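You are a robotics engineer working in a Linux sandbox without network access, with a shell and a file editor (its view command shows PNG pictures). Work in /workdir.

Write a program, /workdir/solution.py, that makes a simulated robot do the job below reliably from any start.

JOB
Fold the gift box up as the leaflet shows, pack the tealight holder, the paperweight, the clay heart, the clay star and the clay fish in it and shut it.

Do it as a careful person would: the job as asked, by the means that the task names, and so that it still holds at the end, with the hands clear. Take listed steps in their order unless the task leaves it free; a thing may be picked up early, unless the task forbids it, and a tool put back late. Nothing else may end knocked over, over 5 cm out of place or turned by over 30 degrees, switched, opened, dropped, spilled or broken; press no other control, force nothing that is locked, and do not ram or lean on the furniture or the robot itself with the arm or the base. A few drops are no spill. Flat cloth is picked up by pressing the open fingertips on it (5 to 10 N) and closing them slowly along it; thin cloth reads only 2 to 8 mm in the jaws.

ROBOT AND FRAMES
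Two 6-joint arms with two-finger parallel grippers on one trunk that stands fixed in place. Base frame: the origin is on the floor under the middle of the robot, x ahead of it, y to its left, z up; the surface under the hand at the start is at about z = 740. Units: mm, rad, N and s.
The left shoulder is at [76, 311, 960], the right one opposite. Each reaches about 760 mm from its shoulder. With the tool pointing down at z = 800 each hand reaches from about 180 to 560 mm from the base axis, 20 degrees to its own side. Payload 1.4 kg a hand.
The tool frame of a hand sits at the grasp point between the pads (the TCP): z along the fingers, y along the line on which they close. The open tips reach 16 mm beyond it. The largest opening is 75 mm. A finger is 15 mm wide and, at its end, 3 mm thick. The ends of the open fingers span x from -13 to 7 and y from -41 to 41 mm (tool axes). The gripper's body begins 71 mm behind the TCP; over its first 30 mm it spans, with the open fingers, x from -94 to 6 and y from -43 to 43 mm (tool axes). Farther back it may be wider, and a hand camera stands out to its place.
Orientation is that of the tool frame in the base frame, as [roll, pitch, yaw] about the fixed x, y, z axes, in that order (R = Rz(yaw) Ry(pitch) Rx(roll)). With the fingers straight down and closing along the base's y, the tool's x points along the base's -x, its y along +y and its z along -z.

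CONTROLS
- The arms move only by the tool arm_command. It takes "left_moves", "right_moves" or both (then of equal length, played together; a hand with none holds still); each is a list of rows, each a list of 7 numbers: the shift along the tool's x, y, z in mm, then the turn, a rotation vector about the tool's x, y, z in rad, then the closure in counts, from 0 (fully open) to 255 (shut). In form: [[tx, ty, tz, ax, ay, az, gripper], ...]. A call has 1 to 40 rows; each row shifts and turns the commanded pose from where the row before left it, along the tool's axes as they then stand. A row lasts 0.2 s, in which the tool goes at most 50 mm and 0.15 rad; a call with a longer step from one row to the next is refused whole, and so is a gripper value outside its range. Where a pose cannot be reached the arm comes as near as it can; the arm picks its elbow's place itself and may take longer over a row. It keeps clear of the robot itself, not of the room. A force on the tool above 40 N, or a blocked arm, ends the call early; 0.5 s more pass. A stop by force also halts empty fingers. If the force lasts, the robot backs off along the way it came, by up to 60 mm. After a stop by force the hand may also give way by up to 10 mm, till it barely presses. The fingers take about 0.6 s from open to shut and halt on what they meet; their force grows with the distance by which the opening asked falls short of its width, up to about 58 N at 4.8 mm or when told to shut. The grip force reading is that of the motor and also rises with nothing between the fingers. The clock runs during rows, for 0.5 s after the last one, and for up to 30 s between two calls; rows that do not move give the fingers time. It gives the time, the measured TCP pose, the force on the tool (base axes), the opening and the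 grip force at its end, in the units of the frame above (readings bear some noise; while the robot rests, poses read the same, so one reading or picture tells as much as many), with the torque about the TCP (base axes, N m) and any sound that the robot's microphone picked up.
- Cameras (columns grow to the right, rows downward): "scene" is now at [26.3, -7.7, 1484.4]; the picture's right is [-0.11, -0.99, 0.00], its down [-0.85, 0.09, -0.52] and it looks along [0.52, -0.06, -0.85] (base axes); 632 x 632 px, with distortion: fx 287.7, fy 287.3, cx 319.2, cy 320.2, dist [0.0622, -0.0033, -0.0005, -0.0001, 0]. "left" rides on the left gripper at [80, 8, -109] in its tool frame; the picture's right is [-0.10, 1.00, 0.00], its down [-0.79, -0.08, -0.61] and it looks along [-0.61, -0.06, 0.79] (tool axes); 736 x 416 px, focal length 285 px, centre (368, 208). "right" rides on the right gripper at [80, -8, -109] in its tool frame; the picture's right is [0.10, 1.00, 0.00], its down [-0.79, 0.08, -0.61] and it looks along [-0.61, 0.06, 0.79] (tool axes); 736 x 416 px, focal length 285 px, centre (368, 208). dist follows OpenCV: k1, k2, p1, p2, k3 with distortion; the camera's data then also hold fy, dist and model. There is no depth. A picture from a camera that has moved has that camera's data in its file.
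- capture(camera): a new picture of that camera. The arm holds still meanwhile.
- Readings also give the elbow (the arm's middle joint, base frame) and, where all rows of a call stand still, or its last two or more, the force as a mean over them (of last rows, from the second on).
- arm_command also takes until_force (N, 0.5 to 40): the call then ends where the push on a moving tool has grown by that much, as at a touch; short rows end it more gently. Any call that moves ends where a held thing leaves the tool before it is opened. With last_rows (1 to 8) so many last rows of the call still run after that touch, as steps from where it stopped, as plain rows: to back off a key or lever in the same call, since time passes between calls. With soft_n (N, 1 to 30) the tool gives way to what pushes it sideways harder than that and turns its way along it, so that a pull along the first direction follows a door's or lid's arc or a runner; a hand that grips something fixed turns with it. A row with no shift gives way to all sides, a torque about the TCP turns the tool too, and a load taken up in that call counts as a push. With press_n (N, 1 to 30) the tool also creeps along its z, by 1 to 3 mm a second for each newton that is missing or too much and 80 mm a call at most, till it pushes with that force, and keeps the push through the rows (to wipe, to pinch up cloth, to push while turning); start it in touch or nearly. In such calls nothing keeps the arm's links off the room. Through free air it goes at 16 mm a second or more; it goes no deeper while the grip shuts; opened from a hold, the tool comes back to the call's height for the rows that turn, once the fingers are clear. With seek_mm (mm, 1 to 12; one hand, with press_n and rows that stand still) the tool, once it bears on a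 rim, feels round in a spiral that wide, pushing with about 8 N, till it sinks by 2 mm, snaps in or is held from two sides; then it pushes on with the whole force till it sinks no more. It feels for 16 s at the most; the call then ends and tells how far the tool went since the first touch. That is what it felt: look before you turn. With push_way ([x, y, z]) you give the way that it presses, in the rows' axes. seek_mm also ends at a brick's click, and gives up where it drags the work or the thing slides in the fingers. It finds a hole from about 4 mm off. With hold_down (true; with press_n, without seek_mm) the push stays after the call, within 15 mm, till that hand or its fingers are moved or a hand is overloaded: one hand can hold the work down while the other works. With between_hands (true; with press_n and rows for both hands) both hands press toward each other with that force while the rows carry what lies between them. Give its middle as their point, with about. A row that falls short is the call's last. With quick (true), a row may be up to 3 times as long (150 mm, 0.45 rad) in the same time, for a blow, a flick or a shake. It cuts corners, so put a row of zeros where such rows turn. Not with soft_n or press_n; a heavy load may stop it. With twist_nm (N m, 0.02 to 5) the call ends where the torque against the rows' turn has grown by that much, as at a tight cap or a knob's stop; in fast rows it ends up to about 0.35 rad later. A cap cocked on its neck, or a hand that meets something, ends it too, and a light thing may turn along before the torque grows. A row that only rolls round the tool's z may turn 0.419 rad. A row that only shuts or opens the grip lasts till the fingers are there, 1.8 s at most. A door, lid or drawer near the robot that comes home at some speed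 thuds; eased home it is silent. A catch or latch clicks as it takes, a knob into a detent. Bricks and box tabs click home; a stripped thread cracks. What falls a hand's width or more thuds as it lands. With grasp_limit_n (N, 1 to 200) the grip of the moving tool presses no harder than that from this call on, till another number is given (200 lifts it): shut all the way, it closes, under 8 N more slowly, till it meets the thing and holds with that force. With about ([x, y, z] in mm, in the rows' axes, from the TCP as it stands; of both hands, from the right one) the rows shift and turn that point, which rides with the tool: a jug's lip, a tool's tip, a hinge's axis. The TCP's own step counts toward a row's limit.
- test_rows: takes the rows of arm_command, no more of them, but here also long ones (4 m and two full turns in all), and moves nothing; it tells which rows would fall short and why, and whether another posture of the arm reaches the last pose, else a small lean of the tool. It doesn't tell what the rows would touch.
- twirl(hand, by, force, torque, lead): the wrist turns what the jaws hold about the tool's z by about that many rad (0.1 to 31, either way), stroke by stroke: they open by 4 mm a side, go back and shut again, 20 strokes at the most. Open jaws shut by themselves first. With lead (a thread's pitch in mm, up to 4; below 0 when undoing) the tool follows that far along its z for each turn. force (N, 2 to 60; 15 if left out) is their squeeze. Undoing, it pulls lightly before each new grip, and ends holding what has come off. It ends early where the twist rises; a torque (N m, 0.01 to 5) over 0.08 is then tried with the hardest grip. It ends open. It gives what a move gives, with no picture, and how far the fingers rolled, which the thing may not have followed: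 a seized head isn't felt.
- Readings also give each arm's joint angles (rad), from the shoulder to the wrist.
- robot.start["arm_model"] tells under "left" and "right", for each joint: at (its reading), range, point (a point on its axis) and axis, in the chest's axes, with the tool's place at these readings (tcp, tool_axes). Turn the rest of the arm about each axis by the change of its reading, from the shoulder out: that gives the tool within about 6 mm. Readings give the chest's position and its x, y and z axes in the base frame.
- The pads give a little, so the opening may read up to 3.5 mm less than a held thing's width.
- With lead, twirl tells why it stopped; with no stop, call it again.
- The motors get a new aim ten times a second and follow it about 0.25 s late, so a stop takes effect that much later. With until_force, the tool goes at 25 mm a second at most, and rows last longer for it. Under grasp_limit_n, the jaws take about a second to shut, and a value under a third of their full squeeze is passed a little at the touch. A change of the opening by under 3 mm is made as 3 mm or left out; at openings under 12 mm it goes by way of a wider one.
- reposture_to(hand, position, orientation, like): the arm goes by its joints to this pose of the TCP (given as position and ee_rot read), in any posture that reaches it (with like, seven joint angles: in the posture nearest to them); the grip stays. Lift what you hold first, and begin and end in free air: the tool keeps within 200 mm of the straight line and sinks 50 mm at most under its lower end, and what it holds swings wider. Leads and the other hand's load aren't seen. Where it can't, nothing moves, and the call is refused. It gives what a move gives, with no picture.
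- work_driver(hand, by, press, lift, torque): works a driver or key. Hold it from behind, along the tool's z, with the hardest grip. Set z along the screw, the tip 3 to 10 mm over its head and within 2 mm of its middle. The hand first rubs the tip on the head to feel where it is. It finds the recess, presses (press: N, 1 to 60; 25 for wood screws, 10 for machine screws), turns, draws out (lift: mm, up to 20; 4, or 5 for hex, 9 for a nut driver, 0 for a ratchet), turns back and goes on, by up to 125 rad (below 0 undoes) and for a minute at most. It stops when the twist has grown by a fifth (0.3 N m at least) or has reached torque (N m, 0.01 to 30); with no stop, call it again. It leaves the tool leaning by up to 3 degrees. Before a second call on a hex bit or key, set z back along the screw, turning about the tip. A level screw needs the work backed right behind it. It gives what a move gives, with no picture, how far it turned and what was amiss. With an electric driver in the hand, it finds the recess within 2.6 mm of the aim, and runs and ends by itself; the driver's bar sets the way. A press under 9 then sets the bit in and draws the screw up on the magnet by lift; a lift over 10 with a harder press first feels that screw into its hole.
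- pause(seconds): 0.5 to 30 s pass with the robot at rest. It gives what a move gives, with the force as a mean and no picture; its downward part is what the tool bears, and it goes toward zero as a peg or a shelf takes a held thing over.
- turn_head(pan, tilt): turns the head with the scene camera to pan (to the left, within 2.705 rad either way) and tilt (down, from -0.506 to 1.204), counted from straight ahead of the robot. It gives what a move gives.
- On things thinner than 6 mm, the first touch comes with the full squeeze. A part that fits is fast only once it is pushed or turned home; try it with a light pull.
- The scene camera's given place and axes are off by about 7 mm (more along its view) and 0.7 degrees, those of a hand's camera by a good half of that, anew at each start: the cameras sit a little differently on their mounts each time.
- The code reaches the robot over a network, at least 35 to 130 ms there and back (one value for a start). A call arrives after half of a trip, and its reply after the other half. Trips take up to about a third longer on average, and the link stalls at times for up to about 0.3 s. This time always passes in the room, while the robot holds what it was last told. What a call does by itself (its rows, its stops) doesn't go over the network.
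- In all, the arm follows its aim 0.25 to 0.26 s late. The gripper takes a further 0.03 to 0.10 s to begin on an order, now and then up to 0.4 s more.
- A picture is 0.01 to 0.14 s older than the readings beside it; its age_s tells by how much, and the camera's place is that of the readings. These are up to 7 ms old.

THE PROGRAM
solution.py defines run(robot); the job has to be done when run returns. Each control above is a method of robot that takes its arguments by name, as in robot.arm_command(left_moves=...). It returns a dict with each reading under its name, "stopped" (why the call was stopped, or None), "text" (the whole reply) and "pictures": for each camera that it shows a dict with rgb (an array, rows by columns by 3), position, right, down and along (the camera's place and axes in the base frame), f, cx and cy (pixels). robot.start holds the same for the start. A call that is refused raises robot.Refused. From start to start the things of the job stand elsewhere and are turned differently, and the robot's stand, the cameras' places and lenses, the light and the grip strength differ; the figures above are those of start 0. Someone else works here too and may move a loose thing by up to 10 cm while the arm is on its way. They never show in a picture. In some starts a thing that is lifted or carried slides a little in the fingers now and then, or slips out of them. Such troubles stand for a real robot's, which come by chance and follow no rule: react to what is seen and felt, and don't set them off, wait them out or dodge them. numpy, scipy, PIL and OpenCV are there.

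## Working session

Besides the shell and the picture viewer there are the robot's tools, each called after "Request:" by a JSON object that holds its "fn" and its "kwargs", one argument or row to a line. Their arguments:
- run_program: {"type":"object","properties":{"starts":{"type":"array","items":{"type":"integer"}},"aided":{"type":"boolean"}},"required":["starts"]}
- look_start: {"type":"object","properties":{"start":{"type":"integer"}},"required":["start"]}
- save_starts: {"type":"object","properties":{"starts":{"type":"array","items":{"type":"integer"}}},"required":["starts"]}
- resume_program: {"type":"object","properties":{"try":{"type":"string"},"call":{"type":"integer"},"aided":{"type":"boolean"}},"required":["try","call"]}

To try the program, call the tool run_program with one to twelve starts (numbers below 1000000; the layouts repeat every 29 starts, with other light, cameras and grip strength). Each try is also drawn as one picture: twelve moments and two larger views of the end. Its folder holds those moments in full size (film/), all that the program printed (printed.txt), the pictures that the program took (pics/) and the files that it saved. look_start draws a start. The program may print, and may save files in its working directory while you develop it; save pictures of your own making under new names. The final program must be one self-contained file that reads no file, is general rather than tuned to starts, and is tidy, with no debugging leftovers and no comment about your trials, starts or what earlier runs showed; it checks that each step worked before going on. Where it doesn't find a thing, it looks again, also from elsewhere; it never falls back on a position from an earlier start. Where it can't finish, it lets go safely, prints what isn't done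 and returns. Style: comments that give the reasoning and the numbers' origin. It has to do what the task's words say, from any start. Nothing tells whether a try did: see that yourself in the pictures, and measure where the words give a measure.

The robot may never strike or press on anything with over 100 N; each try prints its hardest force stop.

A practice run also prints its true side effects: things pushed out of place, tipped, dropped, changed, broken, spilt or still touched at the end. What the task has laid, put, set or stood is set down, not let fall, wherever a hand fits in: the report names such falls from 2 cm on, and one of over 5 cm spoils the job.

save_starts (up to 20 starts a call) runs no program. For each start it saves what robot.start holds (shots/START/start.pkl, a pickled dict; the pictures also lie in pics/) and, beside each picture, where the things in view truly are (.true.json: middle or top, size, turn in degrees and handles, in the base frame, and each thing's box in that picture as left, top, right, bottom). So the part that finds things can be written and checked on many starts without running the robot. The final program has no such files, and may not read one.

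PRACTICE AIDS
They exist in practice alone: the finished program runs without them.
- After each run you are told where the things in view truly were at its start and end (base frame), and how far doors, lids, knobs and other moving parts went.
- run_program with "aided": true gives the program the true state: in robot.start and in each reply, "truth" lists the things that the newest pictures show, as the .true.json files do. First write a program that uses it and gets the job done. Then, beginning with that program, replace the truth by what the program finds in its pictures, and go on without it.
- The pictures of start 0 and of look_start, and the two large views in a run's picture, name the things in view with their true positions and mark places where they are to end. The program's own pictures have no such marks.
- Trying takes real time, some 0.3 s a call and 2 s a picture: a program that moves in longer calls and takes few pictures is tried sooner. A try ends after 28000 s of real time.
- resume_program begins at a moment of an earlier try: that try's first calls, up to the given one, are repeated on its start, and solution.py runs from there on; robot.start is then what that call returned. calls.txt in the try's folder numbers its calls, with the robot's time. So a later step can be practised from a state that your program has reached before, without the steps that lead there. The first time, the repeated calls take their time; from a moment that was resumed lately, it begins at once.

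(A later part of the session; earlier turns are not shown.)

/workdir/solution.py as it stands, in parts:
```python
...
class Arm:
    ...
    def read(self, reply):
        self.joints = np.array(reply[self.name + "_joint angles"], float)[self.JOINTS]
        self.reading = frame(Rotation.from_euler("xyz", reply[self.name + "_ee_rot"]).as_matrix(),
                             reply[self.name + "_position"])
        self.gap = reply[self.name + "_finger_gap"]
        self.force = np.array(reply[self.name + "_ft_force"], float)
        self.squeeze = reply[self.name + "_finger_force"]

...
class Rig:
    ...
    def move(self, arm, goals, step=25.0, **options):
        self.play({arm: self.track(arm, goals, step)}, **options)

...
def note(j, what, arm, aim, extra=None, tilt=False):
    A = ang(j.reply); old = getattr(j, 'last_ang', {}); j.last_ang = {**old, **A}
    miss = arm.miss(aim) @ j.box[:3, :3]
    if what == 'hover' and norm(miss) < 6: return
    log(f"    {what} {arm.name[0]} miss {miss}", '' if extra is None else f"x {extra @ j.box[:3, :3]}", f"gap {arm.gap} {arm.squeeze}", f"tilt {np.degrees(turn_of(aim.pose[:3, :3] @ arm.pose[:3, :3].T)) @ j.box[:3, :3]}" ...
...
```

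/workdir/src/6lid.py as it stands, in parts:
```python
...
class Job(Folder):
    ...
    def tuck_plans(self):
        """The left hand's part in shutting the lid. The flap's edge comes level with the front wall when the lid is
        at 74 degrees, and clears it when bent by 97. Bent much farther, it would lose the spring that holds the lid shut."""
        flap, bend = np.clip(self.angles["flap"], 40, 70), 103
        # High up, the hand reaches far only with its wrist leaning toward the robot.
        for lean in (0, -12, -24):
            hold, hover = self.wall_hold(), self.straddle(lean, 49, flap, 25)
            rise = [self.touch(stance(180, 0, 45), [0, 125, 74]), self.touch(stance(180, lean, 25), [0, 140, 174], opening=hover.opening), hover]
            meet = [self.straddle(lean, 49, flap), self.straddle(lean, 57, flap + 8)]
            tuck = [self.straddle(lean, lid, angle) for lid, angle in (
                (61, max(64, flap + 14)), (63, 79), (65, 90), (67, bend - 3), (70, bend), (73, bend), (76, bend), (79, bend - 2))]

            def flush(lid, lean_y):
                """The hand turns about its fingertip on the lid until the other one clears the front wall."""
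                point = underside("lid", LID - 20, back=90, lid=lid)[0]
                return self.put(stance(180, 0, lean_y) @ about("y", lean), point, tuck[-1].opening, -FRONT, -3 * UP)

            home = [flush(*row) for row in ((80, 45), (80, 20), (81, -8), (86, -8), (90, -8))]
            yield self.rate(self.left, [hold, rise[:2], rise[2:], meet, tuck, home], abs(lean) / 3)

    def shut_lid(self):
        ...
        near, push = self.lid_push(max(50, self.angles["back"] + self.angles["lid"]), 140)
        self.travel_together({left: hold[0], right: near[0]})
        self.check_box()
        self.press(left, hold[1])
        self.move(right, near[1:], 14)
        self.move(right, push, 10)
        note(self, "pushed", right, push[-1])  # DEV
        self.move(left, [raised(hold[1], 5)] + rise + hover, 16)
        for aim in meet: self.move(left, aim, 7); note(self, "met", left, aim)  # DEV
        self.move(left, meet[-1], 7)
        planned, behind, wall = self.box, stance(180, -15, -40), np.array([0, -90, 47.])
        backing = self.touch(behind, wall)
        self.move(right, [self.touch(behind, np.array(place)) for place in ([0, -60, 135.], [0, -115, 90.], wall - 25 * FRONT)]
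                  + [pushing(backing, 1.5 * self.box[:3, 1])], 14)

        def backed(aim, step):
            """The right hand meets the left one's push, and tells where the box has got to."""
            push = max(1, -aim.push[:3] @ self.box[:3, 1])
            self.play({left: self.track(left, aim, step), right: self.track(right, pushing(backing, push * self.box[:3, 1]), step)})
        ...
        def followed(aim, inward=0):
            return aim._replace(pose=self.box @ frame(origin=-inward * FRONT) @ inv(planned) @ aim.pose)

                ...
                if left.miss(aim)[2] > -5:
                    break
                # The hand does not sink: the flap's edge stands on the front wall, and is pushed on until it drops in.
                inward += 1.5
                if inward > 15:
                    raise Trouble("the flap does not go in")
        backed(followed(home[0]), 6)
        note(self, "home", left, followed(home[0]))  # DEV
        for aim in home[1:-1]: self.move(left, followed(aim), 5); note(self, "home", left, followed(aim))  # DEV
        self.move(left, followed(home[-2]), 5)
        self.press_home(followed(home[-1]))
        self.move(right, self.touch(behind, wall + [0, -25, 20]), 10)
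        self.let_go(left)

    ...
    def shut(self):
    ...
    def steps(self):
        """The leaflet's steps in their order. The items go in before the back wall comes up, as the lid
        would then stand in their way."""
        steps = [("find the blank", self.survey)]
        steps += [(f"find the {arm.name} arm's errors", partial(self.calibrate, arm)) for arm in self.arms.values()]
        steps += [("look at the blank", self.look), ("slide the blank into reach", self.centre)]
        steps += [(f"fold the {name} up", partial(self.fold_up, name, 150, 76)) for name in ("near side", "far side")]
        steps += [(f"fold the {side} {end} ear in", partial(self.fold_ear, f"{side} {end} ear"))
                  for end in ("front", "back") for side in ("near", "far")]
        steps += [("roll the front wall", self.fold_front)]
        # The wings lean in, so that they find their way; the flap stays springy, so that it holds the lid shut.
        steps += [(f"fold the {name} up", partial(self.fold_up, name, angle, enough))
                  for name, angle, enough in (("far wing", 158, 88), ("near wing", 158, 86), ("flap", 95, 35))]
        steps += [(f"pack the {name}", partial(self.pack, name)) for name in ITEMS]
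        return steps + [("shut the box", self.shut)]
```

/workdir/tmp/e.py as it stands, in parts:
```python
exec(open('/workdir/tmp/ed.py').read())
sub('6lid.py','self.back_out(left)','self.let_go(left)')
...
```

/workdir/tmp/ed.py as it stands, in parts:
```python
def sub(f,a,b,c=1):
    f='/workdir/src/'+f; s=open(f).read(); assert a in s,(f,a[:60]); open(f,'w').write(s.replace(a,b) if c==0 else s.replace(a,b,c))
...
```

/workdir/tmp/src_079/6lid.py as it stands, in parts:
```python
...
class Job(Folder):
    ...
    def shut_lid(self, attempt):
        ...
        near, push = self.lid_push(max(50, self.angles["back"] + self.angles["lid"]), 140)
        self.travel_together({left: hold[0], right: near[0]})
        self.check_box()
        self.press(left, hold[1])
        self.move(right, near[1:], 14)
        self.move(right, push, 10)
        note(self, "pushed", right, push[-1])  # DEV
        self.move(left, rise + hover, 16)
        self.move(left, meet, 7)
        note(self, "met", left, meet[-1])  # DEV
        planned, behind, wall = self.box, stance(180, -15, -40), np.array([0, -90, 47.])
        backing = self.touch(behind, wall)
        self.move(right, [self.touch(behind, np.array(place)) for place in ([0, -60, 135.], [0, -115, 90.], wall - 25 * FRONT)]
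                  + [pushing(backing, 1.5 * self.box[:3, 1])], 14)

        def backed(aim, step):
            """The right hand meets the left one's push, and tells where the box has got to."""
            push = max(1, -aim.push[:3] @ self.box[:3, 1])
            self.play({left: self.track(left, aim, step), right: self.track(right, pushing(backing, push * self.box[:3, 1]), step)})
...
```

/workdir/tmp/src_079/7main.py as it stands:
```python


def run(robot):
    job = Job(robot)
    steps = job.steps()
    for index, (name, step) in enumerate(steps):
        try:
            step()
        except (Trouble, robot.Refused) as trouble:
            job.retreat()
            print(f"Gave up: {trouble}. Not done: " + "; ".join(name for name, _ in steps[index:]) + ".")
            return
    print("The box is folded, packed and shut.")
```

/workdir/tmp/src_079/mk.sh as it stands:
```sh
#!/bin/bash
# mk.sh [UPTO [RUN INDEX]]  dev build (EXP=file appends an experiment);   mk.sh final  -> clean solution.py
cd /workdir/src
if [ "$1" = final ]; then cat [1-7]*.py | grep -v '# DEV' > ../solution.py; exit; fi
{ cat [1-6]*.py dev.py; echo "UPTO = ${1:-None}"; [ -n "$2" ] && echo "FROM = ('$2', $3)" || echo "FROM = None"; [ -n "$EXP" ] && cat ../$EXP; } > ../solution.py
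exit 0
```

View /workdir/tmp/leaf2.png

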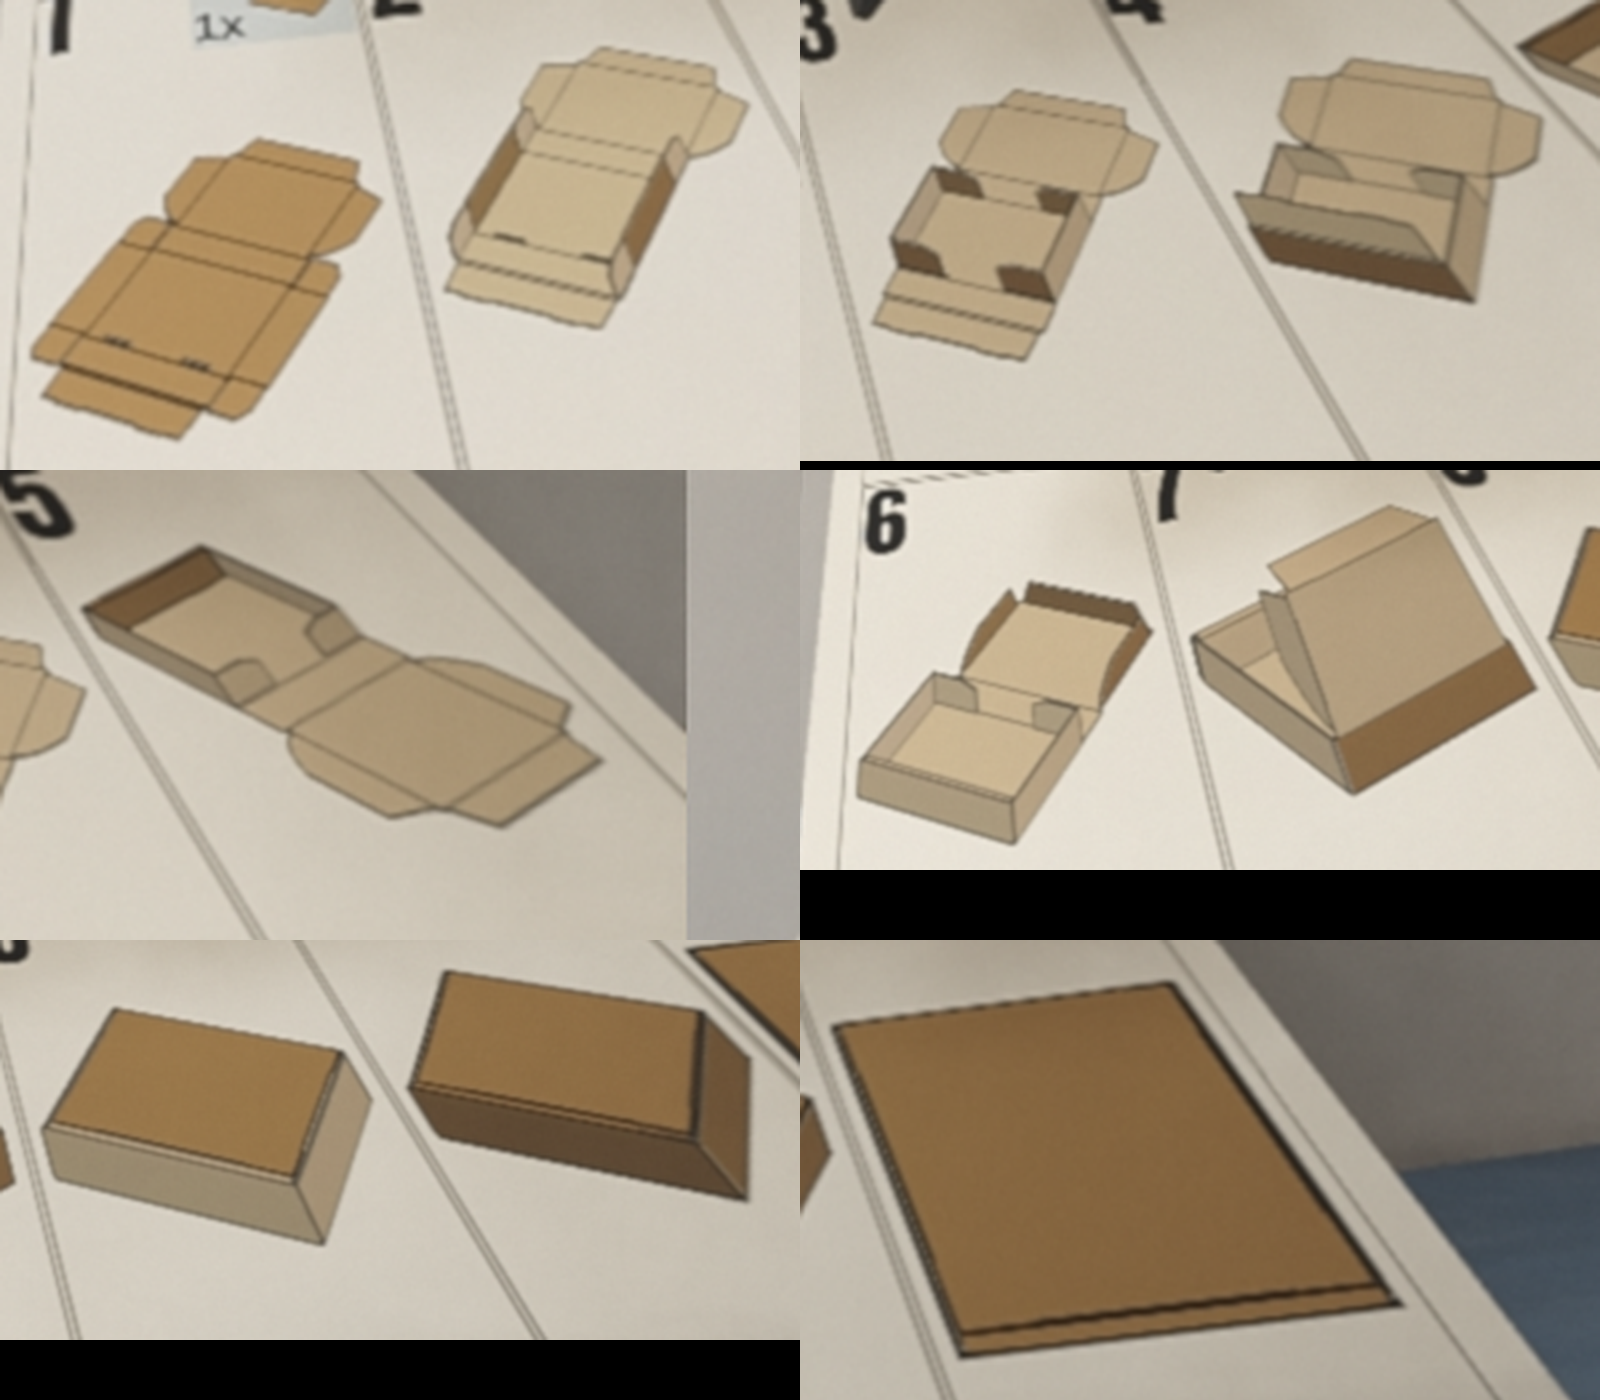

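View /workdir/tmp/leaf.png

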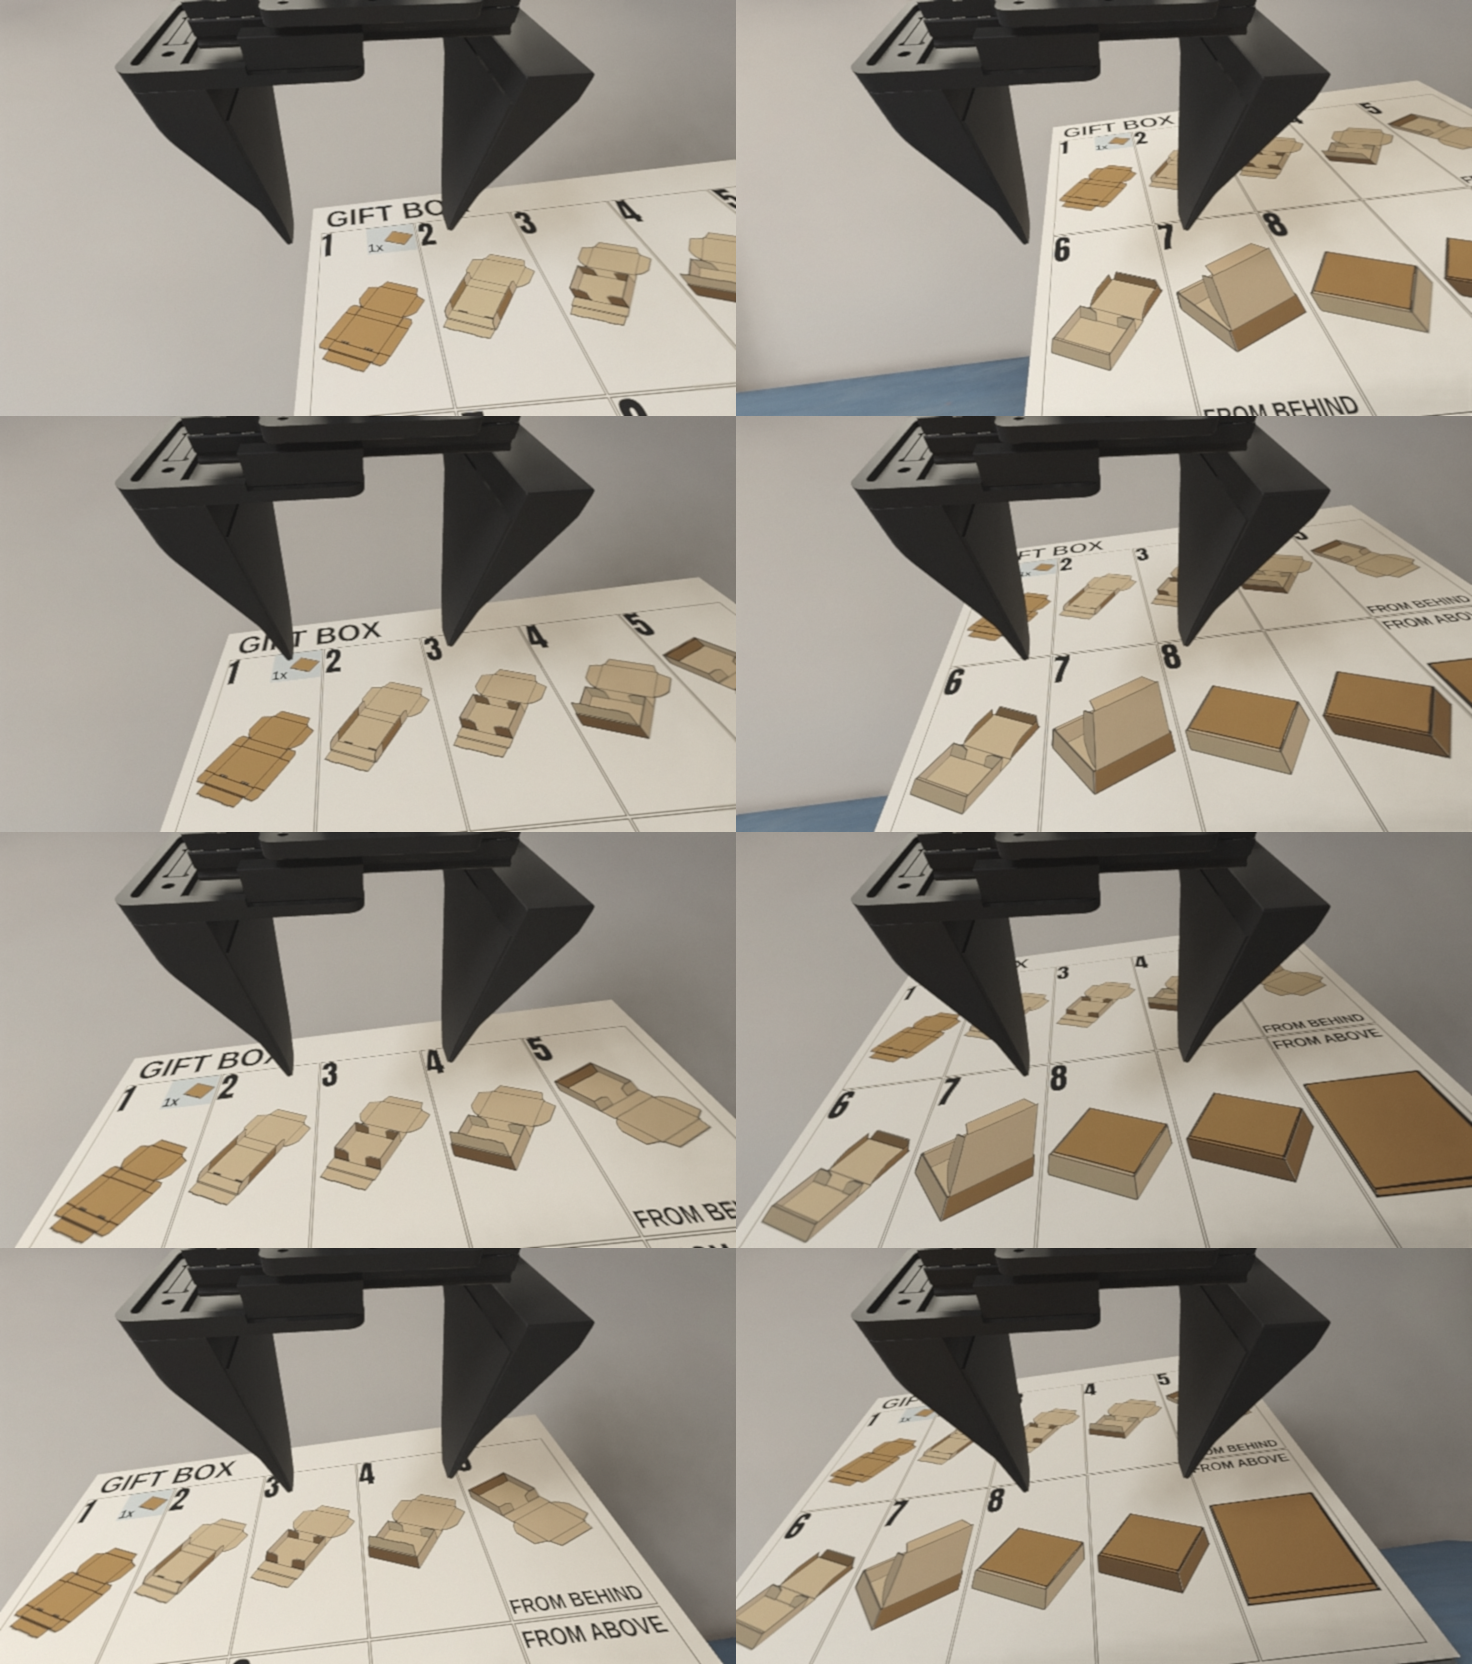

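```bash
cd /workdir; cat > tmp/e1.py <<'EOF'
exec(open('/workdir/tmp/ed.py').read())
sub('6lid.py','''        for aim in meet: self.move(left, aim, 7); note(self, "met", left, aim)  # DEV
        self.move(left, meet[-1], 7)
''','''        self.move(left, meet, 7)
        note(self, "met", left, meet[-1])  # DEV
''')
sub('6lid.py','''        for aim in home[1:-1]: self.move(left, followed(aim), 5); note(self, "home", left, followed(aim))  # DEV
        self.move(left, followed(home[-2]), 5)
''','''        self.move(left, [followed(aim) for aim in home[1:-1]], 5)
        note(self, "home", left, followed(home[-2]))  # DEV
''')
sub('6lid.py','''and clears it when bent by 97. Bent much farther, it would lose the spring that holds the lid shut."""
        flap, bend = np.clip(self.angles["flap"], 40, 70), 103''','''and clears it when bent by 97. It is bent a little farther only, to keep the spring that holds the lid shut."""
        flap, bend = np.clip(self.angles["flap"], 40, 70), 106''')
sub('6lid.py','''"""The leaflet's steps in their order. The items go in before the back wall comes up, as the lid
        would then stand in their way."""''','''"""The leaflet's steps in their order. Its last two bring the lid over the box and shut it,
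        so the items go in before them."""''')
sub('7main.py','''        except (Trouble, robot.Refused) as trouble:
''','''        except Exception as trouble:      # whatever the cause, the hands have to let go
''')
EOF
python tmp/e1.py
src/mk.sh; python -c "import ast;ast.parse(open('solution.py').read())"; cat src/2see.py
```

```text
# ------------------------------------------------------------------ the box

# Box frame: origin under the middle of the floor, y toward the double front wall,
# x toward the far side. All sizes are measured on the flat blank.
CARD = 2.7
SIDE_X, SIDE_EDGE, EAR_Y, EAR_END = 96.5, 147.6, 83.3, 142.5
WALL_Y, TOP_Y, INNER_Y, INNER_EDGE = 86.7, 137.7, 144.5, 192.8
LID_END, FLAP_EDGE, WING_X, WING_EDGE = -300.8, -344.2, 92.3, 135.1

HALF_OUTLINE = [
    [(0, INNER_EDGE), (38, INNER_EDGE)], [(40, 195.8), (69, 195.8)], [(71, INNER_EDGE), (91, INNER_EDGE), (93.8, 145)],
    [(99, EAR_END), (135.6, EAR_END), (145.7, 122.4), (145.7, 84)], [(SIDE_EDGE, 83), (SIDE_EDGE, -83)],
    [(145.7, -84), (145.7, -122.4), (135.6, -EAR_END), (104, -EAR_END)],
    [(109.9, -152), (124, -170), (WING_EDGE, -191.6), (WING_EDGE, -278), (92.7, -294.9)],
    [(87.3, -302), (75.7, FLAP_EDGE), (0, FLAP_EDGE)], [(36, 77.1), (73, 77.1), (73, 81.5), (36, 81.5), (36, 77.1)]]


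def blank_outline():
    """Points every 4 mm along the flat blank's outline and slots, with their outward normals."""
    points, normals = [], []
    for line in HALF_OUTLINE:
        for a, b in zip(np.array(line[:-1], float), np.array(line[1:], float)):
            length = norm(b - a)
            along, count = (b - a) / length, int((length - 3) // 4)
            for i in range(count):
                x, y = a + along * (2 + (i + .5) / count * (length - 4))
                points += [(x, y, CARD), (-x, y, CARD)]
                normals += [(-along[1], along[0], 0), (along[1], along[0], 0)]
    return np.array(points), np.array(normals)


OUTLINE, OUTWARD = blank_outline()

# A panel: what it hangs on, the middle of its crease, the way it extends when flat, and its corners.
Panel = namedtuple("Panel", "parent hinge out corners")


def panel_table():
    def strip(parent, y, half, end, end_half):
        return Panel(parent, (0, y), (0, np.sign(y)), [(-half, y), (half, y), (end_half, end), (-end_half, end)])

    panels = {"front": strip("floor", WALL_Y, 96, TOP_Y, 96), "top": strip("front", TOP_Y, 96, INNER_Y, 94),
              "inner": strip("top", INNER_Y, 93.8, INNER_EDGE, 91), "back": strip("floor", -WALL_Y, 96, -TOP_Y, 96),
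              "lid": strip("back", -TOP_Y, WING_X, LID_END, WING_X), "flap": strip("lid", LID_END, 87.3, FLAP_EDGE, 75.7)}
    for name, sx in (("far", 1), ("near", -1)):
        panels[name + " side"] = Panel("floor", (sx * SIDE_X, 0), (sx, 0), np.array(
            [(SIDE_X, -EAR_Y), (SIDE_EDGE, -EAR_Y), (SIDE_EDGE, EAR_Y), (SIDE_X, EAR_Y)]) * [sx, 1])
        panels[name + " wing"] = Panel("lid", (sx * WING_X, -235), (sx, 0), np.array(
            [(WING_X, -142), (109.9, -152), (124, -170), (WING_EDGE, -191.6), (WING_EDGE, -278), (WING_X, -295)]) * [sx, 1])
        for end, sy in (("front", 1), ("back", -1)):
            panels[f"{name} {end} ear"] = Panel(name + " side", (sx * 122, sy * EAR_Y), (0, sy), np.array(
                [(99, EAR_Y), (145.7, EAR_Y), (145.7, 122.4), (135.6, EAR_END), (99, EAR_END)]) * [sx, sy])
    panels["floor"] = Panel(None, (0, 0), (0, 0), [(-SIDE_X, -WALL_Y), (SIDE_X, -WALL_Y), (SIDE_X, WALL_Y), (-SIDE_X, WALL_Y)])
    return {name: Panel(parent, np.r_[hinge, CARD / 2], np.r_[out, 0.], np.c_[corners, np.full(len(corners), CARD / 2)])
            for name, (parent, hinge, out, corners) in panels.items()}


PANELS = panel_table()


def panel_pose(name, angles):
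    """What the folds (degrees, by panel) do to a panel's points, in the box frame."""
    parent, hinge, out, _ = PANELS[name]
    if parent is None:
        return np.eye(4)
    axes = turn(np.radians(angles[name]) * np.cross(out, UP))
    return panel_pose(parent, angles) @ frame(axes, hinge - axes @ hinge)


def length_of(name):
    panel = PANELS[name]
    return ((panel.corners - panel.hinge) @ panel.out).max()


def underside(name, reach, along=0.0, **angles):
    """A point on a panel's outer face, `reach` from its crease and `along` it; the way that the panel
    extends; and the way into it. Panels that are not named lie flat."""
    panel, pose = PANELS[name], panel_pose(name, {**dict.fromkeys(PANELS, 0), **angles})
    point = panel.hinge * [1, 1, 0] + reach * panel.out + along * np.abs(np.cross(panel.out, UP))
    return carry(pose, point), pose[:3, :3] @ panel.out, pose[:3, 2]


def rims(angles):
    """Points every 12 mm along the rims of all panels."""
    corners = [carry(panel_pose(name, angles), panel.corners) for name, panel in PANELS.items()]
    return np.vstack([np.linspace(a, b, int(norm(b - a) / 12) + 2) for c in corners for a, b in zip(c, np.roll(c, 1, 0))])


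# ----------------------------------------------------------------- pictures

# The logarithms of red and of blue over green, less those of the table.
TINTS = {"table": (0, 0), "card": (.3, -.44), "clay fish": (-.2, .19), "tealight holder": (.16, -.17),
         "paperweight": (-.19, -.43), "clay heart": (.82, -.35), "clay star": (.27, -.83)}


class View:
    """A picture, its lens, the pose of its camera (columns: right, down, along) and the table's tint in it."""

    def __init__(self, picture, camera=None, cast=(0, 0)):
        self.picture = picture
        axes = np.column_stack([picture[key] for key in ("right", "down", "along")])
        self.camera = frame(turn(turn_of(axes)), picture["position"]) if camera is None else camera
        self.rgb = cv2.GaussianBlur(picture["rgb"].astype(np.float32), (0, 0), .7)
        red, blue = self.rgb[..., 0], self.rgb[..., 2]
        # Brown card is warm and the blue table cold, whatever the light.
        self.warmth = (red - blue) / (red + blue + 60)
        self.brown = red - .6 * blue
        # Colours are told apart beside the table's own, which takes the camera's colour cast out.
        green = self.rgb[..., 1]
        self.tint = np.log((self.rgb[..., ::2] + 6) / (green[..., None] + 6))
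        nearest = norm((self.tint - cast)[..., None, :] - np.array(list(TINTS.values())), axis=-1).argmin(-1)
        self.shows = {name: nearest == i for i, name in enumerate(TINTS)}
        # The black hands have the tint of the white holder.
        self.shows["tealight holder"] &= green > .6 * np.median(green[self.warmth <= max(-.06, self.warmth.min())])
        self.card, self.table = self.shows["card"], self.shows["table"]

    def pixels(self, points, camera=None):
        camera, lens = self.camera if camera is None else camera, self.picture
        d = (points - camera[:3, 3]) @ camera[:3, :3]
        depth = np.maximum(d[..., 2], 1)
        x, y = d[..., 0] / depth, d[..., 1] / depth
        if "dist" in lens:
            k1, k2, p1, p2, k3 = lens["dist"]
            r = np.minimum(x * x + y * y, 4)
            grow = 1 + r * (k1 + r * (k2 + r * k3))
            x, y = (x * grow + 2 * p1 * x * y + p2 * (r + 2 * x * x),
                    y * grow + 2 * p2 * x * y + p1 * (r + 2 * y * y))
        return np.stack([lens["f"] * x + lens["cx"], lens.get("fy", lens["f"]) * y + lens["cy"]], -1) - .5

    def normals(self, points, along, outward, camera=None):
        """Pixels of edge points and the edges' outward normals in the picture."""
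        at = self.pixels(points, camera)
        tangent = self.pixels(points + along, camera) - at
        normal = unit(np.c_[tangent[:, 1], -tangent[:, 0]] + 1e-9)
        return at, normal * np.where(np.sum(normal * (self.pixels(points + outward, camera) - at), 1) < 0, -1, 1)[:, None]


def sample(image, pixels):
    """The image at these pixels (rows by columns by 2); NaN outside it."""
    pixels = np.clip(pixels, -9, 9999).astype(np.float32)
    return cv2.remap(image, pixels[..., 0], pixels[..., 1], cv2.INTER_LINEAR, borderValue=(np.nan,) * 3)


def peak(values, index):
    """The fraction of a step by which each row's true peak lies beside index."""
    rows = np.arange(len(index))
    a, b, c = values[rows, index - 1], values[rows, index], values[rows, index + 1]
    return np.clip(.5 * (a - c) / np.minimum(a - 2 * b + c, -1e-6), -1, 1)


def outline_edges(view, camera, reach):
    """Where card meets table within reach (pixels) of the outline, for a camera pose in the box frame."""
    at, normal = view.normals(OUTLINE, np.cross([0, 0, 1], OUTWARD), OUTWARD, camera)
    steps = np.arange(-reach - 3, reach + 3.1, .5)
    line = at[:, None] + normal[:, None] * steps[:, None]
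    warmth, brown = sample(view.warmth, line), sample(view.brown, line)
    inside, outside = warmth[:, :-12], np.minimum(warmth[:, 12:], warmth[:, 9:-3])
    slope, steps = np.nan_to_num(brown[:, 4:-8] - brown[:, 8:-4]), steps[6:-6]
    score = slope * (inside > .03) * (outside < 0) * (inside - outside > .13) * (1 - .3 * np.abs(steps) / reach)
    best = np.clip(score.argmax(1), 1, len(steps) - 2)
    return at + normal * (steps[best] + .5 * peak(slope, best))[:, None], normal, score.max(1) > 6


def fit_outline(view, camera, reaches):
    """The camera's pose in the box frame from the flat blank's outline.
    Returns it with its 6 x 6 weight, the number of edge points that agree and their scatter."""
    scale = np.array([30, 30, 30, .1, .1, .1])
    for reach in reaches:
        edges, normal, found = outline_edges(view, camera, reach)
        if found.sum() < 30:
            return camera, None, 0, 9.0
        fit = least_squares(lambda x: np.r_[np.sum((view.pixels(OUTLINE[found], camera @ small(x)) - edges[found])
                                                   * normal[found], 1), x / scale],
                            np.zeros(6), loss="cauchy", f_scale=max(.5, reach / 6), x_scale=scale, max_nfev=15)
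        camera = camera @ small(fit.x)
    good = fit.fun[:-6][np.abs(fit.fun[:-6]) < 1.2]
    return camera, fit.jac.T @ fit.jac, len(good), float(np.sqrt(np.mean(good ** 2))) if len(good) else 9.0


def search_outline(view, camera, degrees):
    """The camera's pose in the box frame when it may be turned by that many degrees from the one given."""
    inside, outside = (np.nan_to_num(cv2.GaussianBlur(m.astype(np.float32), (0, 0), 3))
                       for m in (view.warmth > .06, view.warmth < -.06))
    grid = np.radians(np.arange(-degrees, degrees + .1, 1.5))
    tries = [camera @ frame(turn([a, b, c])) for a in grid for b in grid for c in grid[::2]]
    a, b = (np.array([view.pixels(OUTLINE[::3] + d * OUTWARD[::3], c) for c in tries]) for d in (-7, 7))
    score = np.nan_to_num(sample(inside, a) * sample(outside, b)).sum(1)
    fits = [fit_outline(view, tries[i], (20, 12, 6, 3, 3)) for i in np.argsort(-score)[:12:3]]
    return max(fits, key=lambda fit: fit[2] / (fit[3] + .15))


def table_tints(view, camera):
    """The table's tints just outside the flat blank, for a camera pose in the box frame."""
    at = view.pixels(OUTLINE + 12 * OUTWARD, camera)[:, None]
    return sample(view.tint, at)[sample(view.warmth, at) < -.02]


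def table_map(view, image, xs, ys, z=TABLE):
    """The image laid onto the level z: rows along xs, columns along ys."""
    x, y = np.meshgrid(xs, ys, indexing="ij")
    return sample(image, view.pixels(np.stack([x, y, np.full_like(x, z)], -1)))


def find_blank(view):
    """The flat blank's pose by the scene camera's given pose, and that camera's true pose beside it."""
    cell = 4.0
    xs, ys = np.arange(-200, 1200, cell), np.arange(-800, 900, cell)
    warmth = np.nan_to_num(table_map(view, view.warmth, xs, ys))
    level = np.clip(warmth / .08, -1, 1).astype(np.float32)
    best, half = (-np.inf,), 100
    for yaw in np.radians(np.arange(-180, 180, 3)):
        pattern = np.zeros((2 * half + 1,) * 2, np.float32)
        for offset, value in ((-20, 1), (-7, 1), (7, -1), (20, -1)):
            cells = np.round((OUTLINE + offset * OUTWARD) @ turn([0, 0, yaw]).T / cell).astype(int) + half
            np.add.at(pattern, (cells[:, 0], cells[:, 1]), value)
        _, score, _, (column, row) = cv2.minMaxLoc(cv2.matchTemplate(level, pattern, cv2.TM_CCORR))
        best = max(best, (score, xs[row + half], ys[column + half], yaw))
    camera, _, count, scatter = fit_outline(view, inv(on_table(*best[1:])) @ view.camera, (8, 5, 3, 3))
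    if count < 200 or scatter > .5:
        return None
    seen = view.camera @ inv(camera)
    box = on_table(seen[0, 3], seen[1, 3], yaw_of(seen))
    return box, box @ camera


def finger_outline(gap):
    """Points and directions along both fingertips' outlines, as a hand camera sees them."""
    corners = np.array([(TIP_FRONT, 6.0, -3.5), (TIP_FRONT, TIP_THICK, TIP_Z), (TIP_FRONT, 0, TIP_Z),
                        (TIP_BACK, 0, TIP_Z + .2), (-27.7, 0, -13.4)]) + [0, gap / 2, 0]
    shares = (np.linspace(.05, .9, 14), np.linspace(.3, .7, 5), np.linspace(.2, .8, 6), np.linspace(.1, .8, 12))
    points = np.vstack([a + np.outer(s, b - a) for a, b, s in zip(corners, corners[1:], shares)])
    along = np.vstack([np.tile(unit(b - a), (len(s), 1)) for a, b, s in zip(corners, corners[1:], shares)])
    return np.vstack([points, points * [1, -1, 1]]), np.vstack([along, along * [-1, 1, -1]])


def finger_edges(views, mount, gap):
    """The fingertips' outlines. They stand still in a hand's pictures, so the median shows them best."""
    grey = np.log(np.median([view.picture["rgb"].mean(2) for view in views], 0) + 10).astype(np.float32)
    points, along = finger_outline(gap)
    at = views[0].pixels(points, mount)
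    tangent = views[0].pixels(points + along, mount) - at
    normal = unit(np.c_[-tangent[:, 1], tangent[:, 0]])
    shifts = np.stack(np.meshgrid(*[np.arange(-24, 25.)] * 2), -1).reshape(-1, 1, 2)
    steps = np.arange(-3.5, 3.6, .25)
    for finger in np.split(np.arange(len(points)), 2):
        here, out = at[finger], 1.5 * normal[finger]
        contrast = np.minimum(sample(grey, here + shifts + out) - sample(grey, here + shifts - out), .7)
        here = here + shifts[np.nan_to_num(contrast).sum(1).argmax()]
        light = np.exp(sample(grey, here[:, None] + normal[finger][:, None] * steps[:, None]))
        rise = light[:, 4:] - light[:, :-4]
        weight = np.maximum(rise - .5 * rise.max(1, keepdims=True), 0) + 1e-9
        at[finger] = here + normal[finger] * (weight @ steps[2:-2] / weight.sum(1))[:, None]
    return points, at, normal


class Sighting:
    """One true pose of a hand camera, with the readings at that moment."""

    def __init__(self, arm, camera, weight):
        self.joints, self.torque = arm.joints, arm.gravity(arm.joints)
        self.rounding = inv(arm.chain(arm.joints)[0]) @ arm.reading
        self.camera = camera
        # Edge points err by 0.5 px as they share their errors; the joints' play adds 0.4 mm and 0.1 degrees.
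        spread = inv(weight) * .5 ** 2 + np.diag(np.square([.4] * 3 + [.0018] * 3))
        self.whiten = inv(np.linalg.cholesky(spread))

    def miss(self, arm, fix):
        way = inv(self.camera) @ arm.true_pose(self.joints, fix, self.torque) @ self.rounding \
            @ arm.given_mount @ small(fix[12:18])
        return self.whiten @ np.r_[way[:3, 3], turn_of(way)]


def fit_arm(arm, sightings, view=None, fingers=None):
    """Fits the arm's corrections; returns each sighting's miss in standard deviations."""
    def misses(x):
        fix = arm.USUAL + x * arm.SPREAD
        parts = [s.miss(arm, fix) for s in sightings]
        if fingers is not None:
            points, edges, normal = fingers
            parts.append(np.sum((view.pixels(points, arm.given_mount @ small(fix[12:18])) - edges) * normal, 1) / .8)
        # Soft bounds keep one bad picture from spoiling the fit.
        r = np.concatenate(parts)
        return np.r_[r / (1 + (r / 4) ** 2) ** .25, x]

    fit = least_squares(misses, (arm.fix - arm.USUAL) / arm.SPREAD, max_nfev=20, ftol=1e-4)
    arm.fix = arm.USUAL + fit.x * arm.SPREAD
    arm.aim = arm.true_pose(arm.aim_joints)
    return np.array([np.sqrt(np.mean(s.miss(arm, arm.fix) ** 2)) for s in sightings])


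class Table:
    """The table top and the leaflet that stands on it, from a scene picture of the flat blank."""

    XS, YS = np.arange(100, 1100, 3.0), np.arange(-900, 900, 3.0)

    def __init__(self, view, box):
        def mapped(mask):
            return (table_map(view, mask.astype(np.float32), self.XS, self.YS) > .5).astype(np.uint8)

        blue = cv2.morphologyEx(mapped(view.table), cv2.MORPH_OPEN, np.ones((5, 5)))
        blank = np.zeros_like(blue)
        cv2.fillConvexPoly(blank, cv2.convexHull(self.cells(carry(box, OUTLINE + 6 * OUTWARD)).astype(np.int32)), 1)
        parts = cv2.connectedComponents(blue | blank)[1]
        own = (parts == parts[blank > 0][0]) & (blue > 0)
        self.rim = cv2.convexHull(cv2.findNonZero(own.astype(np.uint8)))
        top = cv2.fillConvexPoly(np.zeros_like(blue), self.rim, 1)
        # What hides the table beyond the blank's middle, and is wider than an item, is the leaflet.
        items = mapped(cv2.dilate(sum(view.shows[name] for name in ITEMS if name != "tealight holder").astype(np.uint8), np.ones((3, 3))))
        hidden = top & ~(blue | blank | items) & (self.XS > box[0, 3])[:, None]
        hidden = cv2.morphologyEx(hidden, cv2.MORPH_OPEN, np.ones((1, 30)))
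        covered = cv2.dilate(cv2.morphologyEx(top & ~blue & ~blank, cv2.MORPH_OPEN, np.ones((25, 60))), np.ones((9, 9)))
        hidden &= covered
        # Only before the bare table is card sure to be card: the table's wooden edge and the leaflet's drawings are brown, too.
        rows, columns = np.nonzero(cv2.erode(top, np.ones((3, 3))) & ~covered)
        at = view.pixels(np.c_[self.XS[rows], self.YS[columns], np.full(len(rows), TABLE)])
        backdrop = np.zeros(view.table.shape, np.uint8)
        backdrop[tuple(np.clip(np.round(at[:, ::-1]).astype(int), 0, np.subtract(backdrop.shape, 1)).T)] = 1
        self.backdrop = cv2.morphologyEx(backdrop, cv2.MORPH_CLOSE, np.ones((3, 3))) > 0
        self.leaflet, self.half_width = on_table(2000, 0, 0), 0
        xs, ys = self.XS[hidden.argmax(0)][hidden.any(0)], self.YS[hidden.any(0)]
        if len(ys) > 50:
            # Its foot is the straight line that most of the hidden part's near border follows.
            lines = [np.polyfit(ys[[i, i + 40]], xs[[i, i + 40]], 1) for i in range(0, len(ys) - 40, 3)]
            foot = max((np.abs(np.polyval(line, ys) - xs) < 5 + 50 * min(0, .3 - abs(line[0])) for line in lines), key=np.sum)
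            line, middle = np.polyfit(ys[foot], xs[foot], 1), (ys[foot][0] + ys[foot][-1]) / 2
            self.leaflet = on_table(np.polyval(line, middle), middle, -np.arctan(line[0]))
            # It is an A3 sheet; what is not seen of its width may be on either side.
            self.half_width = max(np.ptp(ys[foot]) / 2, 425 - np.ptp(ys[foot]) / 2)

    def cells(self, points):
        return (np.asarray(points, float)[..., 1::-1] - [self.YS[0], self.XS[0]]) / 3

    def inside(self, point):
        """How many mm a point lies within the table's edge."""
        return 3 * cv2.pointPolygonTest(self.rim, tuple(self.cells(point)), True)

    def off_leaflet(self, balls):
        """By how many mm balls stay before or beside the leaflet, which leans back by 30 degrees."""
        x, y, z = carry(inv(self.leaflet), balls[:, :3]).T
        return (np.maximum(.46 * z - .89 * x, np.abs(y) - self.half_width) - balls[:, 3]).min()


# The items' heights (mm) and areas (square mm), in the order of packing.
ITEMS = {"clay fish": (16, 1400), "tealight holder": (19, 2370), "paperweight": (18, 1880),
         "clay heart": (16, 1430), "clay star": (16, 1200)}
Item = namedtuple("Item", "middle footprint")


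def find_item(view, name, allowed, level=TABLE):
    """An item's middle and footprint (points around that middle), or None. `allowed` tells where it can be.
    A picture shows an item's flanks too; its footprint is what its outline covers both low and high."""
    height, area = ITEMS[name]
    mask = cv2.morphologyEx(view.shows[name].astype(np.uint8), cv2.MORPH_OPEN, np.ones((3, 3)))
    mask = cv2.morphologyEx(mask, cv2.MORPH_CLOSE, np.ones((3, 3)))
    cv2.drawContours(mask, cv2.findContours(mask, cv2.RETR_EXTERNAL, cv2.CHAIN_APPROX_SIMPLE)[0], -1, 1, -1)
    xs, ys = np.arange(120, 950, 1.5), np.arange(-750, 750, 1.5)
    low, high = (table_map(view, mask.astype(np.float32), xs, ys, level + share * height) > .5 for share in (.15, .85))
    count, parts, stats, middles = cv2.connectedComponentsWithStats((low & high).astype(np.uint8))
    ring = np.array([42 * about("z", degrees)[:, 0] for degrees in range(0, 360, 10)])
    found, ground = [], (view.table | view.card).astype(np.float32)
    for i in range(1, count):
        middle = np.array([xs[0] + 1.5 * middles[i, 1], ys[0] + 1.5 * middles[i, 0], level])
        size = stats[i, 4] * 1.5 ** 2 / area
        # A gleam on the robot may have an item's colour, but no table or card around it.
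        if .35 < size < 1.6 and max(stats[i, 2:4]) * 1.5 < 85 and allowed(middle) \
                and np.nan_to_num(sample(ground, view.pixels(middle + ring)[None])).mean() > .25:
            rows, columns = np.nonzero(parts == i)
            found.append((abs(np.log(size)), i, Item(middle, np.c_[xs[rows], ys[columns]] - middle[:2])))
    return min(found)[2] if found else None


class Tracker:
    """Finds the box's pose and folds by drawing it and comparing the drawing with a picture.
    The comparison is on brownness: none on the table, much on lying card, less on standing card."""

    FINE = 3         # the drawing's pixels to one of the picture

    def __init__(self, view, box, backdrop):
        self.view, self.backdrop = view, backdrop
        near = view.pixels(carry(box, [(x, y, z) for x in (-200, 200) for y in (-400, 250) for z in (0, 110)]))
        self.corner = np.maximum(near.min(0).astype(int), 0)
        window = np.s_[self.corner[1]:int(near[:, 1].max()), self.corner[0]:int(near[:, 0].max())]
        card, table = view.card[window], view.table[window]
        self.seen = sum(weight * (image - np.median(image[table])) / (np.percentile(image[card], 70) - np.median(image[table]))
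                        for weight, image in ((.6, view.brown[window]), (.4, view.warmth[window]))).astype(np.float32)
        # The robot, the items and the room say nothing about the box; the blurred rim of the card does.
        # The fish's blurred rim has the table's colour.
        fish = cv2.dilate(cv2.erode(view.shows["clay fish"][window].astype(np.uint8), np.ones((3, 3))), np.ones((11, 11)))
        self.known = (cv2.morphologyEx((card | table).astype(np.uint8), cv2.MORPH_CLOSE, np.ones((5, 5))) > fish) & backdrop[window]
        self.fine = cv2.resize(self.seen, None, fx=self.FINE, fy=self.FINE)

    @staticmethod
    def solids(angles):
        return [carry(panel_pose(name, angles), np.vstack([panel.corners + side * CARD / 2 * UP for side in (-1, 1)]))
                for name, panel in PANELS.items()]

    def paint(self, box, angles):
        """A picture of panel numbers, and how bright each panel is likely to be."""
        labels, solids = np.zeros(self.fine.shape, np.uint8), [carry(box, solid) for solid in self.solids(angles)]
        eye, shades = self.view.camera[:3, 3], np.zeros(len(solids) + 1)
        # Seen from above, the higher panel hides the lower, and of two walls the nearer hides the farther.
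        middles = np.array([solid.mean(0) for solid in solids])
        for i in np.argsort(middles[:, 2] - .04 * norm((middles - eye)[:, :2], axis=1)):
            at = (self.view.pixels(solids[i]) - self.corner + .5) * self.FINE - .5
            cv2.fillConvexPoly(labels, cv2.convexHull(np.round(at * 16).astype(np.int32)), int(i) + 1, shift=4)
            normal = unit(solids[i][len(solids[i]) // 2] - solids[i][0])
            shades[i + 1] = .6 + .4 * np.clip(normal[2] * np.sign(normal @ (eye - solids[i][0])), -.3, 1)
        return labels, shades

    def shrink(self, drawing):
        return cv2.resize(drawing.astype(np.float32), self.seen.shape[::-1], interpolation=cv2.INTER_AREA)

    def locate(self, box, angles):
        """The pose, within 160 mm and 36 degrees of the one given, at which the box's outline matches best."""
        half, steps = 110, 4.0 * np.arange(-150, 151)
        xs, ys = box[0, 3] + steps, box[1, 3] + steps
        level = np.nan_to_num(table_map(self.view, (self.view.card.astype(np.float32) - self.view.table) * self.backdrop, xs, ys))
        shape, (column, row) = np.zeros(self.view.card.shape, np.float32), self.corner
        shape[row:row + self.seen.shape[0], column:column + self.seen.shape[1]] = self.shrink(self.paint(box, angles)[0] > 0)
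        shape = np.nan_to_num(table_map(self.view, shape, xs[40:-40], ys[40:-40]))
        pattern, best = shape - cv2.GaussianBlur(shape, (0, 0), 4), (-np.inf,)
        for degrees in np.arange(-36, 37, 1.5):
            turned = cv2.warpAffine(pattern, cv2.getRotationMatrix2D((half, half), degrees, 1), pattern.shape)
            _, score, _, (column, row) = cv2.minMaxLoc(cv2.matchTemplate(level, turned, cv2.TM_CCORR))
            best = max(best, (score, xs[row + half], ys[column + half], yaw_of(box) + np.radians(degrees)))
        return on_table(*best[1:])

    def misses(self, box, angles, shades=None):
        """The drawing less the picture. Unless given, the panels' shades are drawn toward those seen."""
        labels, likely = self.paint(box, angles)
        if shades is None:
            on = (labels > 0) & np.kron(self.known, np.ones((self.FINE,) * 2, bool))
            count, total = (np.bincount(labels[on], w, len(likely)) for w in (None, self.fine[on]))
            shades = np.clip((total + 300 * likely) / (count + 300), likely - .2, likely + .2) * (likely > 0)
        drawing = self.shrink(shades.astype(np.float32)[labels])
        return (cv2.GaussianBlur(drawing, (0, 0), .95) - self.seen)[self.known], shades

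    def cost(self, state):
        return np.log1p((self.misses(*state)[0] / .25) ** 2).sum()

    def misfit(self, box, angles):
        """The share of the picture on and around the box that contradicts the drawing."""
        around = cv2.dilate(self.shrink(self.paint(box, angles)[0] > 0), np.ones((9, 9)))[self.known] > .5
        return np.sum(np.abs(self.misses(box, angles)[0][around]) > .55) / (around.sum() + 200)

    def refine(self, box, angles, loose):
        """Fits the pose, and the angles of the loose panels, by Gauss-Newton steps."""
        def moved(x):
            return box @ frame(turn([0, 0, x[2] / 200]), [x[0], x[1], 0]), \
                {**angles, **{name: angles[name] + 1.5 * d for name, d in zip(loose, x[3:])}}

        for _ in range(4):
            miss, shades = self.misses(box, angles)
            slope = np.array([self.misses(*moved(x), shades)[0] - self.misses(*moved(-x), shades)[0]
                              for x in np.eye(3 + len(loose))]) / 2
            weighted = slope / (1 + (miss / .25) ** 2)
            step = np.linalg.solve(weighted @ slope.T + .01 * np.eye(len(slope)), -weighted @ miss)
            box, angles = moved(np.clip(step, -4, 4))
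        return box, angles

    def fit(self, box, angles, guesses):
        """The pose and the folds that suit the picture best, whether the box has stayed or moved.
        Each guess gives the angles of some panels; the first and the last differ most."""
        folds = [{**angles, **guess} for guess in guesses]

        def settled(box):
            return self.refine(*min(((box, fold) for fold in folds), key=self.cost), list(guesses[0]))

        best = settled(box)
        for stride in (len(folds) - 1 or 1, 2):
            moved = min(((self.locate(box, fold), fold) for fold in [best[1]] + folds[::stride]), key=self.cost)
            best = min(best, settled(self.refine(*moved, [])[0]), key=self.cost)
            if self.misfit(*best) < .012:
                break
        return best
```

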